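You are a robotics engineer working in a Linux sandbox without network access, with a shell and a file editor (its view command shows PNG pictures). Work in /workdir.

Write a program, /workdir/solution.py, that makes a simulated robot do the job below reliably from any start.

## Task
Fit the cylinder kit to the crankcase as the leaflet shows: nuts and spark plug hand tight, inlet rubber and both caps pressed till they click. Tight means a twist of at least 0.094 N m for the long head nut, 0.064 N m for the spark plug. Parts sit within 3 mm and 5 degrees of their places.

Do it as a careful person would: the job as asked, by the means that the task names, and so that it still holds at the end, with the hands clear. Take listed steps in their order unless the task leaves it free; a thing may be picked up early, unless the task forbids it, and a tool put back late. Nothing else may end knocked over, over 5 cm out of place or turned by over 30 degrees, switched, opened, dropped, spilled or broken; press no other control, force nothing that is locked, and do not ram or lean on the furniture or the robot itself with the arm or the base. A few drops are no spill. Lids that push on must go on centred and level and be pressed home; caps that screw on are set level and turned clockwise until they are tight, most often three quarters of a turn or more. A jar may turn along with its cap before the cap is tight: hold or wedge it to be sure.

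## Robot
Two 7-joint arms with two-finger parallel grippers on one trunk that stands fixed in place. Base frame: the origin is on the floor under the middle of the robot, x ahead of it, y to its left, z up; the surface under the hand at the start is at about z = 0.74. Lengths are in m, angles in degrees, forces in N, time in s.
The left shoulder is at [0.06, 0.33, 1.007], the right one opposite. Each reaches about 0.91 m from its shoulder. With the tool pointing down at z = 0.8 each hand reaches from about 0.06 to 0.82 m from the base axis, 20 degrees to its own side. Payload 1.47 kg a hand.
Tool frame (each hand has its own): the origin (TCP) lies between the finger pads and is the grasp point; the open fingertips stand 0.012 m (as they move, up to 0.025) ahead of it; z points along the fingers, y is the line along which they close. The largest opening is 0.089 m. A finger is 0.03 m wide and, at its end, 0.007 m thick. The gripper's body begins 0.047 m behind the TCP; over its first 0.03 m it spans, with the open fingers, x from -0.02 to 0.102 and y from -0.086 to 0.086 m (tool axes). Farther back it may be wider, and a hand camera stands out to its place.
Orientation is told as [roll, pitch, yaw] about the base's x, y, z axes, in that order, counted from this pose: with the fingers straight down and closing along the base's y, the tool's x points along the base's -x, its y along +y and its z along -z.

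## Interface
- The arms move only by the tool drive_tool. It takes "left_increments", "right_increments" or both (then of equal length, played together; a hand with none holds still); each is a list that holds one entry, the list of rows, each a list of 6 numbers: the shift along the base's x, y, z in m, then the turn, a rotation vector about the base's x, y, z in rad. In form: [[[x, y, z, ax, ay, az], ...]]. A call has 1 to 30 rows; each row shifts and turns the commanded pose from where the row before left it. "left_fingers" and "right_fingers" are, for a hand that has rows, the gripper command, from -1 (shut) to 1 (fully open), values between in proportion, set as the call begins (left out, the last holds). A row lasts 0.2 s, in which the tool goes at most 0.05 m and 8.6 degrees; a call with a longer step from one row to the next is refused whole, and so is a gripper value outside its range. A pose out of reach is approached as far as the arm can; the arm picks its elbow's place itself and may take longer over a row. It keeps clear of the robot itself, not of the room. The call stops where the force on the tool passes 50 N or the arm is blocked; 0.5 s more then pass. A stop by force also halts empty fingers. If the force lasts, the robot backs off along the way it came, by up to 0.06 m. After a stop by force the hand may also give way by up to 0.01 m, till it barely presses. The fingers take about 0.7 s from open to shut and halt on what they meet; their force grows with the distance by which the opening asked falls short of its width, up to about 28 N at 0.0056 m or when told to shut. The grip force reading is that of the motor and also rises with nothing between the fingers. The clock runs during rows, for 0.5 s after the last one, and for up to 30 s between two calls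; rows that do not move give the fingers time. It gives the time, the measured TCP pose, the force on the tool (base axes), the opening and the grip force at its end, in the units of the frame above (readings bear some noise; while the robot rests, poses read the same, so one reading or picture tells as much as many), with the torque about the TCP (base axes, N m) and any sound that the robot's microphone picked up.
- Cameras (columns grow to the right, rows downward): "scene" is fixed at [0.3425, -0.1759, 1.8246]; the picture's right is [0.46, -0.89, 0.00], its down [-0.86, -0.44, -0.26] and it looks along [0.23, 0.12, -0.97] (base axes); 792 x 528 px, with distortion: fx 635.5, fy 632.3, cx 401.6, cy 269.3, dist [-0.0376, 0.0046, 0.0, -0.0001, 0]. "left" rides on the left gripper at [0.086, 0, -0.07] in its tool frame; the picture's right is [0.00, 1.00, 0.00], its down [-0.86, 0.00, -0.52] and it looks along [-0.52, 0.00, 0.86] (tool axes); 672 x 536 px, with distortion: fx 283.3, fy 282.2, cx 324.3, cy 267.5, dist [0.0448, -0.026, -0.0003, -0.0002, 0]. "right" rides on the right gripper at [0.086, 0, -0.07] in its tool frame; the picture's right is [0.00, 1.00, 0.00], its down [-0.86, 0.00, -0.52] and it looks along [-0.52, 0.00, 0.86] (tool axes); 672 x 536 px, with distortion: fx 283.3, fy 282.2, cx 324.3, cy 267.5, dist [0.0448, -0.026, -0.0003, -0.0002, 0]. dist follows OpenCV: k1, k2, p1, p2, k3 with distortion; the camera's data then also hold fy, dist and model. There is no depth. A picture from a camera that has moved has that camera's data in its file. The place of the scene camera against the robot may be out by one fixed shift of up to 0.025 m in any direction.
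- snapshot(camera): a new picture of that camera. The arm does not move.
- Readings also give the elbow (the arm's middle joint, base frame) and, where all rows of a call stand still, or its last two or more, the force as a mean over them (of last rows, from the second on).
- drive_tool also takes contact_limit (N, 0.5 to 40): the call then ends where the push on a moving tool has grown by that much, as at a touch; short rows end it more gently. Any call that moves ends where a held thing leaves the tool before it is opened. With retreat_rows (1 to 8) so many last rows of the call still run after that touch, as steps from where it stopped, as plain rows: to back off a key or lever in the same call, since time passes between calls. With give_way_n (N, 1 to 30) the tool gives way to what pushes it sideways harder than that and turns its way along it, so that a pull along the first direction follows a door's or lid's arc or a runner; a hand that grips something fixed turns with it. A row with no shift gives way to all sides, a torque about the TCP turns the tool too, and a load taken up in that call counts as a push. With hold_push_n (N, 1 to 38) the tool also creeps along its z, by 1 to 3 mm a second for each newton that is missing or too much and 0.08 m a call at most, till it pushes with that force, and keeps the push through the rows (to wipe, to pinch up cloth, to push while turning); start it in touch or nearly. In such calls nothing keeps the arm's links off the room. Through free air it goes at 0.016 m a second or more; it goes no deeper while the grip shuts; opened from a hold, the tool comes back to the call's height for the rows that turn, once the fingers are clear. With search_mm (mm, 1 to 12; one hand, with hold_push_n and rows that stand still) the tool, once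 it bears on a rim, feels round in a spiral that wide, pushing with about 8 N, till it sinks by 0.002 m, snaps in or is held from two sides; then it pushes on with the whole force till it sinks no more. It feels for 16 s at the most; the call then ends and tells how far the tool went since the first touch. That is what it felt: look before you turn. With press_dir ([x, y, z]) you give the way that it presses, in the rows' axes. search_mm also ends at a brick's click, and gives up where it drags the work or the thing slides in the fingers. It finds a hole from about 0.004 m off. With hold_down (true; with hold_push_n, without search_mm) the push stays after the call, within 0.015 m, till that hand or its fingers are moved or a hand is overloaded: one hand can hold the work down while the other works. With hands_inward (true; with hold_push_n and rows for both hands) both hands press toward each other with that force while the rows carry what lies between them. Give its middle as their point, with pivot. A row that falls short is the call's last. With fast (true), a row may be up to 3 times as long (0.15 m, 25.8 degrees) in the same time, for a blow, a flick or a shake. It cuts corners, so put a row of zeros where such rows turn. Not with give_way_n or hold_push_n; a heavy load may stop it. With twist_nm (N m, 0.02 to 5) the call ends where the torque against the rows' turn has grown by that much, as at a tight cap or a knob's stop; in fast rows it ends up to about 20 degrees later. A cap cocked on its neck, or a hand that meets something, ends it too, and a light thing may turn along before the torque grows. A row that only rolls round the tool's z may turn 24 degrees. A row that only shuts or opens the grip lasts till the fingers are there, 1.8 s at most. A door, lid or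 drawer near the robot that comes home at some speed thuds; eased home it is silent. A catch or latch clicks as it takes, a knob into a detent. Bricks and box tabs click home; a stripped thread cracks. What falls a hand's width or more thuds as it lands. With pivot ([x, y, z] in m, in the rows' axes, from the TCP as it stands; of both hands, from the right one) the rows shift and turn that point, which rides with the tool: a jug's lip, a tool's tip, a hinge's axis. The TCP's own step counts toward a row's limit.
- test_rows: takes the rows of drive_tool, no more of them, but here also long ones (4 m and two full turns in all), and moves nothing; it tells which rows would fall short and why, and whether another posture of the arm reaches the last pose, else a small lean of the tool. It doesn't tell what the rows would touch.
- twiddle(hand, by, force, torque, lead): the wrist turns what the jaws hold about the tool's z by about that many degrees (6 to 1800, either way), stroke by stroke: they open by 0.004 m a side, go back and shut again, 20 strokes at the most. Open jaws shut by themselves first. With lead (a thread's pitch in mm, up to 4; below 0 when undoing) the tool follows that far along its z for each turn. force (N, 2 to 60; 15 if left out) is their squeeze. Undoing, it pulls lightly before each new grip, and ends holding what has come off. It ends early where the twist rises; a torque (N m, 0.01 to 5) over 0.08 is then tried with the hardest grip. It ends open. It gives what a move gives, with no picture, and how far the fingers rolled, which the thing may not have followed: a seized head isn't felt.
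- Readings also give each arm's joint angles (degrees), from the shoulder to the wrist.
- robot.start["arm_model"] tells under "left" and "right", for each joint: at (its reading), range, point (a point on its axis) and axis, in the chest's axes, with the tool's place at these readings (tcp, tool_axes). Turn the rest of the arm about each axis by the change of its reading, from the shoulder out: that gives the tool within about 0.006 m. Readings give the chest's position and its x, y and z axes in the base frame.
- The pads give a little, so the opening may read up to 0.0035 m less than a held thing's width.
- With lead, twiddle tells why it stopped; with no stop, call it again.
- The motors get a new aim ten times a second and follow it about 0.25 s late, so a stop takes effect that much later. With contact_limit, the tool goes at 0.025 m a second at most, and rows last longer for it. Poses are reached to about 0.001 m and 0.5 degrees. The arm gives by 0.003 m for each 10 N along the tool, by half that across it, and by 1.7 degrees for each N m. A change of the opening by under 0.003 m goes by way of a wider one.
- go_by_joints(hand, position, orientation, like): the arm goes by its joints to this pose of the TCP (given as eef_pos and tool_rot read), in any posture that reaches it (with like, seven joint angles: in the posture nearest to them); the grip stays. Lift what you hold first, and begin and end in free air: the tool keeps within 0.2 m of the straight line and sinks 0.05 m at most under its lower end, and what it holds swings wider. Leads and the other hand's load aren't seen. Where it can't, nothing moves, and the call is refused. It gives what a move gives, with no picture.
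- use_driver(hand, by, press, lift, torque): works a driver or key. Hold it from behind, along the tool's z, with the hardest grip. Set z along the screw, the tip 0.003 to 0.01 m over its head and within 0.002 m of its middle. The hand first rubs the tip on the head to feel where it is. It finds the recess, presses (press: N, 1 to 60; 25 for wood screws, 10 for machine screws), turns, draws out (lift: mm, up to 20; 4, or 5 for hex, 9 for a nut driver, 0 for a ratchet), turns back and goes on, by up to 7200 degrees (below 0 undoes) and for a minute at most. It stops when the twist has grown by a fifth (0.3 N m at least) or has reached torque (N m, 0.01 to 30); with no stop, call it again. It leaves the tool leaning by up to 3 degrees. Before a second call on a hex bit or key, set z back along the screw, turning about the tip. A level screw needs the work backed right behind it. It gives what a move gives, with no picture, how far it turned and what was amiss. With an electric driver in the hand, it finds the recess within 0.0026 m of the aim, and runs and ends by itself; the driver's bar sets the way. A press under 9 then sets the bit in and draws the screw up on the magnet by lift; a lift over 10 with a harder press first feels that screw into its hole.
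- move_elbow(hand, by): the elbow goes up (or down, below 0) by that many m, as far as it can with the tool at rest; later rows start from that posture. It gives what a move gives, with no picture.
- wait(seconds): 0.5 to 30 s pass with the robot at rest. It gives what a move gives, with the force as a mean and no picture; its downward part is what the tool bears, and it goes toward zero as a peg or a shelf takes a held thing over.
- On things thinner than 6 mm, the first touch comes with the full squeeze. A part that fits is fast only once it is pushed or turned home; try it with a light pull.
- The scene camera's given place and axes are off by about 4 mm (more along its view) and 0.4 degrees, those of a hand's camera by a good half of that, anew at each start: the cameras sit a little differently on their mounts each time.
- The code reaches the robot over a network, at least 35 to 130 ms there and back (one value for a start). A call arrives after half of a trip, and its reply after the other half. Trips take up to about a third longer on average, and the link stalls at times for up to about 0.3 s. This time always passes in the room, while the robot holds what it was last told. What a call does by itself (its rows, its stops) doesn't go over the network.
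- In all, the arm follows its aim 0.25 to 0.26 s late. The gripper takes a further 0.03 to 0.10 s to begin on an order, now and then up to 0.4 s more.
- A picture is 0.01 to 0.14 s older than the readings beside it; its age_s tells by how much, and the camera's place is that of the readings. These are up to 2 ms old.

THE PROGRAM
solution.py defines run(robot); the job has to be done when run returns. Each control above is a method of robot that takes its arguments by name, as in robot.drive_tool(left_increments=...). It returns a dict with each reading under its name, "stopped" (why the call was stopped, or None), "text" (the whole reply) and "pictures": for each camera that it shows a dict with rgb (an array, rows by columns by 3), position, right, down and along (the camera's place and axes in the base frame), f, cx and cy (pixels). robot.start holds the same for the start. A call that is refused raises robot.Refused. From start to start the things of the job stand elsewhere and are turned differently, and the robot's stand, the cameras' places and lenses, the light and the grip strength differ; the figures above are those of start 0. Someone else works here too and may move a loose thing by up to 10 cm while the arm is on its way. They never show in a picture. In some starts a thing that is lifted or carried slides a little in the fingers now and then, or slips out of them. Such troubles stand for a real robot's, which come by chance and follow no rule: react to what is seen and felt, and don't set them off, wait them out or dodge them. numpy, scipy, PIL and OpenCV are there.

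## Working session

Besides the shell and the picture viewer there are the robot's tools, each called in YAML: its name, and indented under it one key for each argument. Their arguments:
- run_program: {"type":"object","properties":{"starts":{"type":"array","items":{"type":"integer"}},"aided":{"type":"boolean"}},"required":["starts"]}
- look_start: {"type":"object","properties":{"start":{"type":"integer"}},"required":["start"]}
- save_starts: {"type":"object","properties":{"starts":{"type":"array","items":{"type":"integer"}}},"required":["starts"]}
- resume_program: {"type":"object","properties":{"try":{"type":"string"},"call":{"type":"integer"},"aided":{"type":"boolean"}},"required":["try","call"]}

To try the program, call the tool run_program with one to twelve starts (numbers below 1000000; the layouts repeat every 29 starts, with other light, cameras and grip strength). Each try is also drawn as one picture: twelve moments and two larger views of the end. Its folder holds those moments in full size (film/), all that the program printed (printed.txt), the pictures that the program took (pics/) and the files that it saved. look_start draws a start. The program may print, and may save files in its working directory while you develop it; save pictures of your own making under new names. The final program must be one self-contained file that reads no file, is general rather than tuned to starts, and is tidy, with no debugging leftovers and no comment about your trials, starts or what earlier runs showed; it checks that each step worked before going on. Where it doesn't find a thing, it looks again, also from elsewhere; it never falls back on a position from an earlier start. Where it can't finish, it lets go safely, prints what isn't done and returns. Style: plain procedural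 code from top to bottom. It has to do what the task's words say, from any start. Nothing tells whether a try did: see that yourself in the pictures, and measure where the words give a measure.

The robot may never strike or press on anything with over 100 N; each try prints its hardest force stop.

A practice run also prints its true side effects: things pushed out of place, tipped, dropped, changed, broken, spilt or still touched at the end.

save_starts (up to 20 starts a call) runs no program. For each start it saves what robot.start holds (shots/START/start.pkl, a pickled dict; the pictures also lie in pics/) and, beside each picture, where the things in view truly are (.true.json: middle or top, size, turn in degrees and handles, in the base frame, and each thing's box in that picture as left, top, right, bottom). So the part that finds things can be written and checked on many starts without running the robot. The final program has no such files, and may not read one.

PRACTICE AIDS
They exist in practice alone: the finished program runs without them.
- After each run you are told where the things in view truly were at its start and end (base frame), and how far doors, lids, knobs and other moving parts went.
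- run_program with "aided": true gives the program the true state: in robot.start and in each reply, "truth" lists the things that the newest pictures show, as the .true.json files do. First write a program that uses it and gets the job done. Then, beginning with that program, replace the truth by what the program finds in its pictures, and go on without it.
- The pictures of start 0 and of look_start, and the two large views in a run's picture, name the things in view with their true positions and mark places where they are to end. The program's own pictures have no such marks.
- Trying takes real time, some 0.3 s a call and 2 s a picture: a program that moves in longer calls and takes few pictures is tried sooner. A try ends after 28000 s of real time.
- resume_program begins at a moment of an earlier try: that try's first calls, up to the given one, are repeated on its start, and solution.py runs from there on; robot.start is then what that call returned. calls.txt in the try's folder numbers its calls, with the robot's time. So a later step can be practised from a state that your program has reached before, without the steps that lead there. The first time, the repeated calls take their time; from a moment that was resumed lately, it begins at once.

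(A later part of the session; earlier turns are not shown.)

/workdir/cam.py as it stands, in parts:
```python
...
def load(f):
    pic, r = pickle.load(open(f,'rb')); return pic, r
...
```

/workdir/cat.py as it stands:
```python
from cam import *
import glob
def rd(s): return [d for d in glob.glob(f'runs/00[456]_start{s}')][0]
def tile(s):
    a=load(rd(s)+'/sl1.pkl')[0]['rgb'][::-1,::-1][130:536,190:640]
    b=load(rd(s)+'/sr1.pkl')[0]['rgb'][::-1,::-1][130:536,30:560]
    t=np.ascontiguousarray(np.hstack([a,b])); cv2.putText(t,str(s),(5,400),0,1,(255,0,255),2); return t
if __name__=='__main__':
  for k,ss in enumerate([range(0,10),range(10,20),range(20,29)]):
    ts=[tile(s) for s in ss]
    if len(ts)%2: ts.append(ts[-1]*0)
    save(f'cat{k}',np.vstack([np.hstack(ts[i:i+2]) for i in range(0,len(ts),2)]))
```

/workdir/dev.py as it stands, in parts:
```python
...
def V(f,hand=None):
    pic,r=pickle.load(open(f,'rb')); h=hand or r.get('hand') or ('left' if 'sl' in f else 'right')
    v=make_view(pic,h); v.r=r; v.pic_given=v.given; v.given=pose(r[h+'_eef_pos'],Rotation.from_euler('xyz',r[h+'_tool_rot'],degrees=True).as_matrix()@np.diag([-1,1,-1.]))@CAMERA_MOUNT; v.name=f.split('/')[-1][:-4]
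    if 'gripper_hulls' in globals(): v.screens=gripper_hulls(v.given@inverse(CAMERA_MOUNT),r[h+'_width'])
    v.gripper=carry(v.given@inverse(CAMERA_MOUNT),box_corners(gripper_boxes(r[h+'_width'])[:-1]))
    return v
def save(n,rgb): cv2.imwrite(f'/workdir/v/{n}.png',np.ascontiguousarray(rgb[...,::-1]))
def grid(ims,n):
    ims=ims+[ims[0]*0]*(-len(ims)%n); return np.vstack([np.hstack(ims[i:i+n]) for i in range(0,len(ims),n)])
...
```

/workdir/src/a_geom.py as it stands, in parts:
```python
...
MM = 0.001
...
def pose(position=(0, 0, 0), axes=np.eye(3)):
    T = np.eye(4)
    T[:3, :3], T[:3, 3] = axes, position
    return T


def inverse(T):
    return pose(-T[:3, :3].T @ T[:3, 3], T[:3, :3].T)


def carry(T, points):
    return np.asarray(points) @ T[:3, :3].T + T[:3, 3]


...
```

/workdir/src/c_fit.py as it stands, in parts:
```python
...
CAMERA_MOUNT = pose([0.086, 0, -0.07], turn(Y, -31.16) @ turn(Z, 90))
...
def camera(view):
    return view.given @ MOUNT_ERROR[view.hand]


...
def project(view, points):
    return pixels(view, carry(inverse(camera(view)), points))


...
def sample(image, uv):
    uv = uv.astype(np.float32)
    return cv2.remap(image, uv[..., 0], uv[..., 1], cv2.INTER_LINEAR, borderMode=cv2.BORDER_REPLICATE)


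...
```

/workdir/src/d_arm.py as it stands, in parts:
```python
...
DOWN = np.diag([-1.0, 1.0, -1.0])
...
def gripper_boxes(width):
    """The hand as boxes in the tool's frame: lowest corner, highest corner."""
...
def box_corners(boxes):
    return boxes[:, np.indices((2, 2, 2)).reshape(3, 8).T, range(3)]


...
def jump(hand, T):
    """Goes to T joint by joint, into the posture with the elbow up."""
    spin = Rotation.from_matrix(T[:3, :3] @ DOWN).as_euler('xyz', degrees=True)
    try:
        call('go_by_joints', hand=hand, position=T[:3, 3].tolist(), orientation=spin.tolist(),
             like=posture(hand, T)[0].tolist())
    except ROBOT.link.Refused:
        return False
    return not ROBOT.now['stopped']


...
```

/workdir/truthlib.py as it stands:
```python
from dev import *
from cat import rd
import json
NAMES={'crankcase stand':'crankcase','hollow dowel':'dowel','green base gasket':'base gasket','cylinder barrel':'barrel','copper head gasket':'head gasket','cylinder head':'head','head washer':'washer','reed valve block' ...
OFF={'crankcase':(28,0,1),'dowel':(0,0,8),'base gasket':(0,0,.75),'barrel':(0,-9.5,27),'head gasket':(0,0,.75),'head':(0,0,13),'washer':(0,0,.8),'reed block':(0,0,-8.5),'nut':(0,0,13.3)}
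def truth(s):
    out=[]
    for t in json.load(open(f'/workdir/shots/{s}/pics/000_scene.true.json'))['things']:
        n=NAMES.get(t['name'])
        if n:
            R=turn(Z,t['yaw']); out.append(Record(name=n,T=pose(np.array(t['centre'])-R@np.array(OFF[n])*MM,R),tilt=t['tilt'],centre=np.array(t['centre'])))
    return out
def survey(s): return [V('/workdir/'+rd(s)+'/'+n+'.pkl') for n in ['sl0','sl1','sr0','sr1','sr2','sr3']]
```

View /workdir/v/a.png

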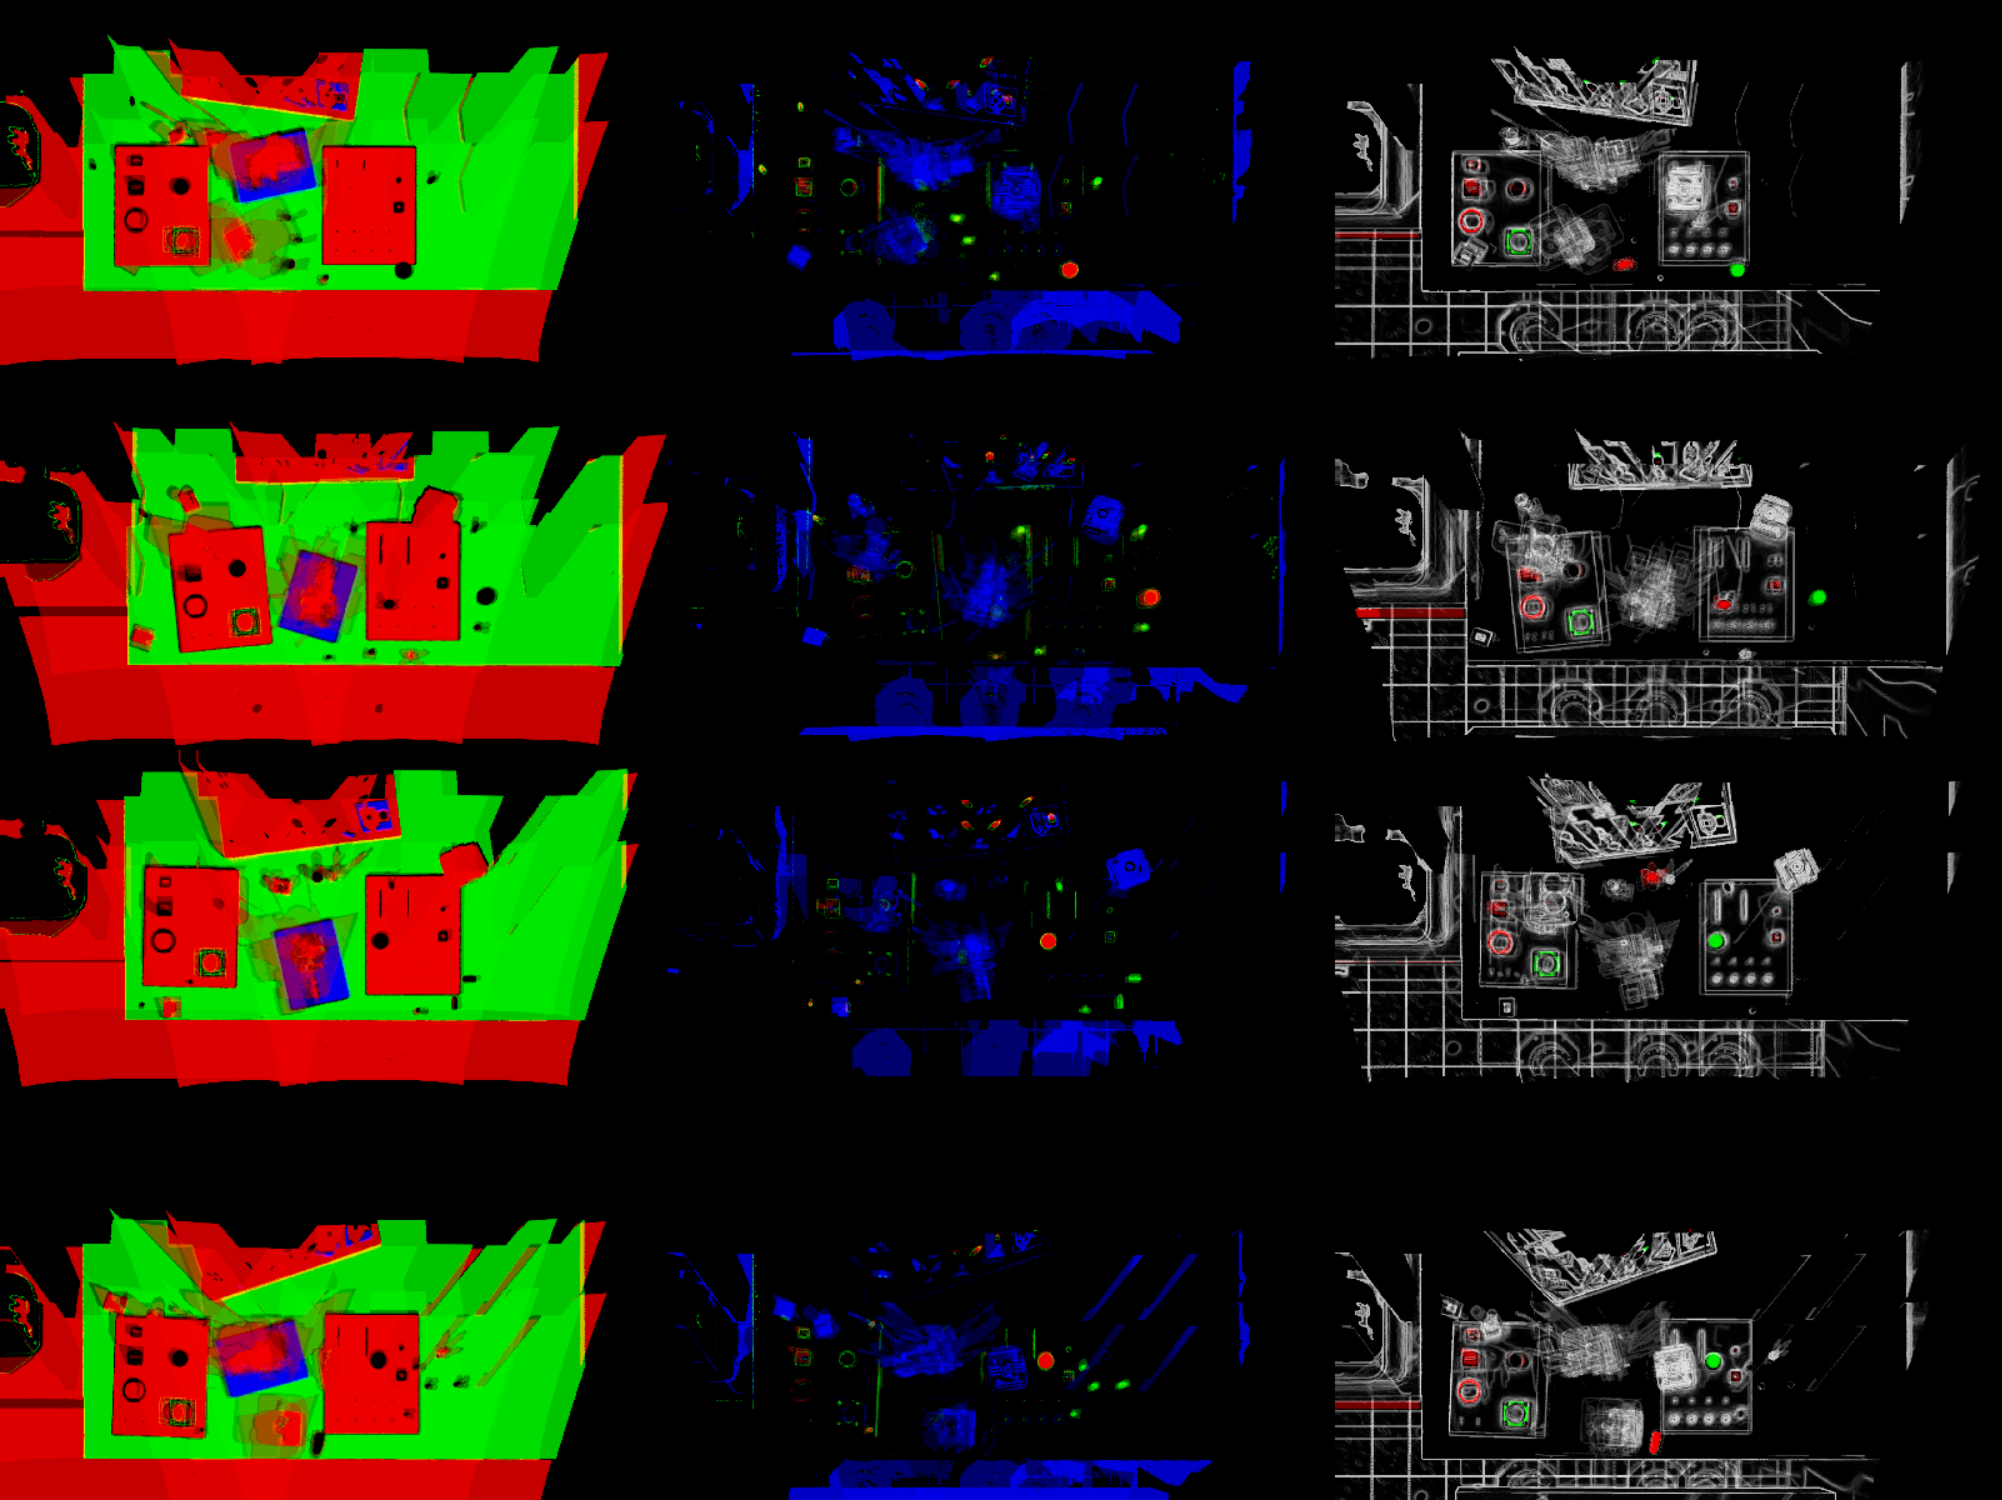

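View /workdir/v/b.png

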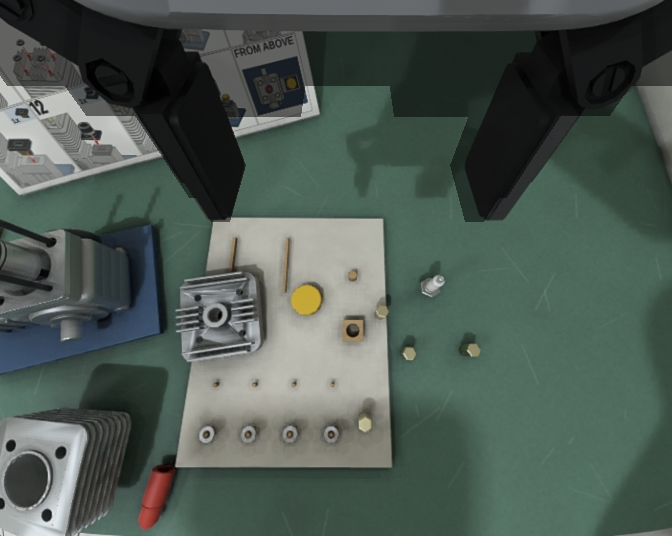

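```bash
cd /workdir && ls runs/007_start15/*.pkl; cat > g1.py <<'EOF'
from truthlib import *
def T_of(r,h): return pose(r[h+'_eef_pos'],Rotation.from_euler('xyz',r[h+'_tool_rot'],degrees=True).as_matrix()@DOWN)
ims=[]
for f in sorted(glob.glob('runs/007_start15/g*.pkl')):
    pic,r=pickle.load(open(f,'rb'))
    h=min(('left','right'),key=lambda h:np.linalg.norm((T_of(r,h)@CAMERA_MOUNT)[:3,3]-pic['position'])); o='left' if h=='right' else 'right'
    v=V(f,h); T=T_of(r,o); e=carry(inverse(T),camera(v)[:3,3]); print(f,h,e,r[o+'_width'])
    # rectify onto the tool plane facing the camera
    ax=1 if abs(e[0])>abs(e[1]) else 0
    a,z=np.meshgrid(np.arange(-130,130,.55),np.arange(-220,40,.55)); P=np.zeros(a.shape+(3,)); P[...,ax]=a; P[...,2]=z
    im=np.clip(255*(sample(v.rgb,project(v,carry(T,P*MM)))/255)**.6,0,255).astype(np.uint8)
    for c in box_corners(gripper_boxes(r[o+'_width'])):
        k=e[1-ax]/(e[1-ax]-c[:,1-ax]); q=(e+(c-e)*k[:,None])/MM; uv=np.c_[(q[:,ax]+130)/.55,(q[:,2]+220)/.55]
        cv2.polylines(im,[cv2.convexHull(uv.astype(np.int32))],True,(255,0,255),1)
    for t in range(-120,130,20): cv2.putText(im,str(t),(int((t+130)/.55)-10,12),0,.35,(255,255,0))
    for t in range(-200,40,20): cv2.putText(im,str(t),(0,int((t+220)/.55)+3),0,.35,(255,255,0))
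    ims.append(im)
save('a',grid(ims[:8],4))
EOF
python3 g1.py
```

```text
runs/007_start15/g-1.pkl
runs/007_start15/g0.pkl
runs/007_start15/g1.pkl
runs/007_start15/gl-1.pkl
runs/007_start15/gl0.pkl
runs/007_start15/gl1.pkl
runs/007_start15/gs.pkl
runs/007_start15/g-1.pkl right [ 0.2784 -0.0009 -0.0572] 0.0001
runs/007_start15/g0.pkl right [ 0.2782 -0.0001 -0.056 ] 0.045
runs/007_start15/g1.pkl right [ 0.2782 -0.0001 -0.056 ] 0.089
runs/007_start15/gl-1.pkl left [-0.039   0.0012  0.0768] 0.0
runs/007_start15/gl0.pkl left [-0.0399  0.0004  0.076 ] 0.0
runs/007_start15/gl1.pkl left [-0.0399  0.0004  0.076 ] 0.0
runs/007_start15/gs.pkl right [-0.0012  0.2789 -0.0552] 0.0891
```

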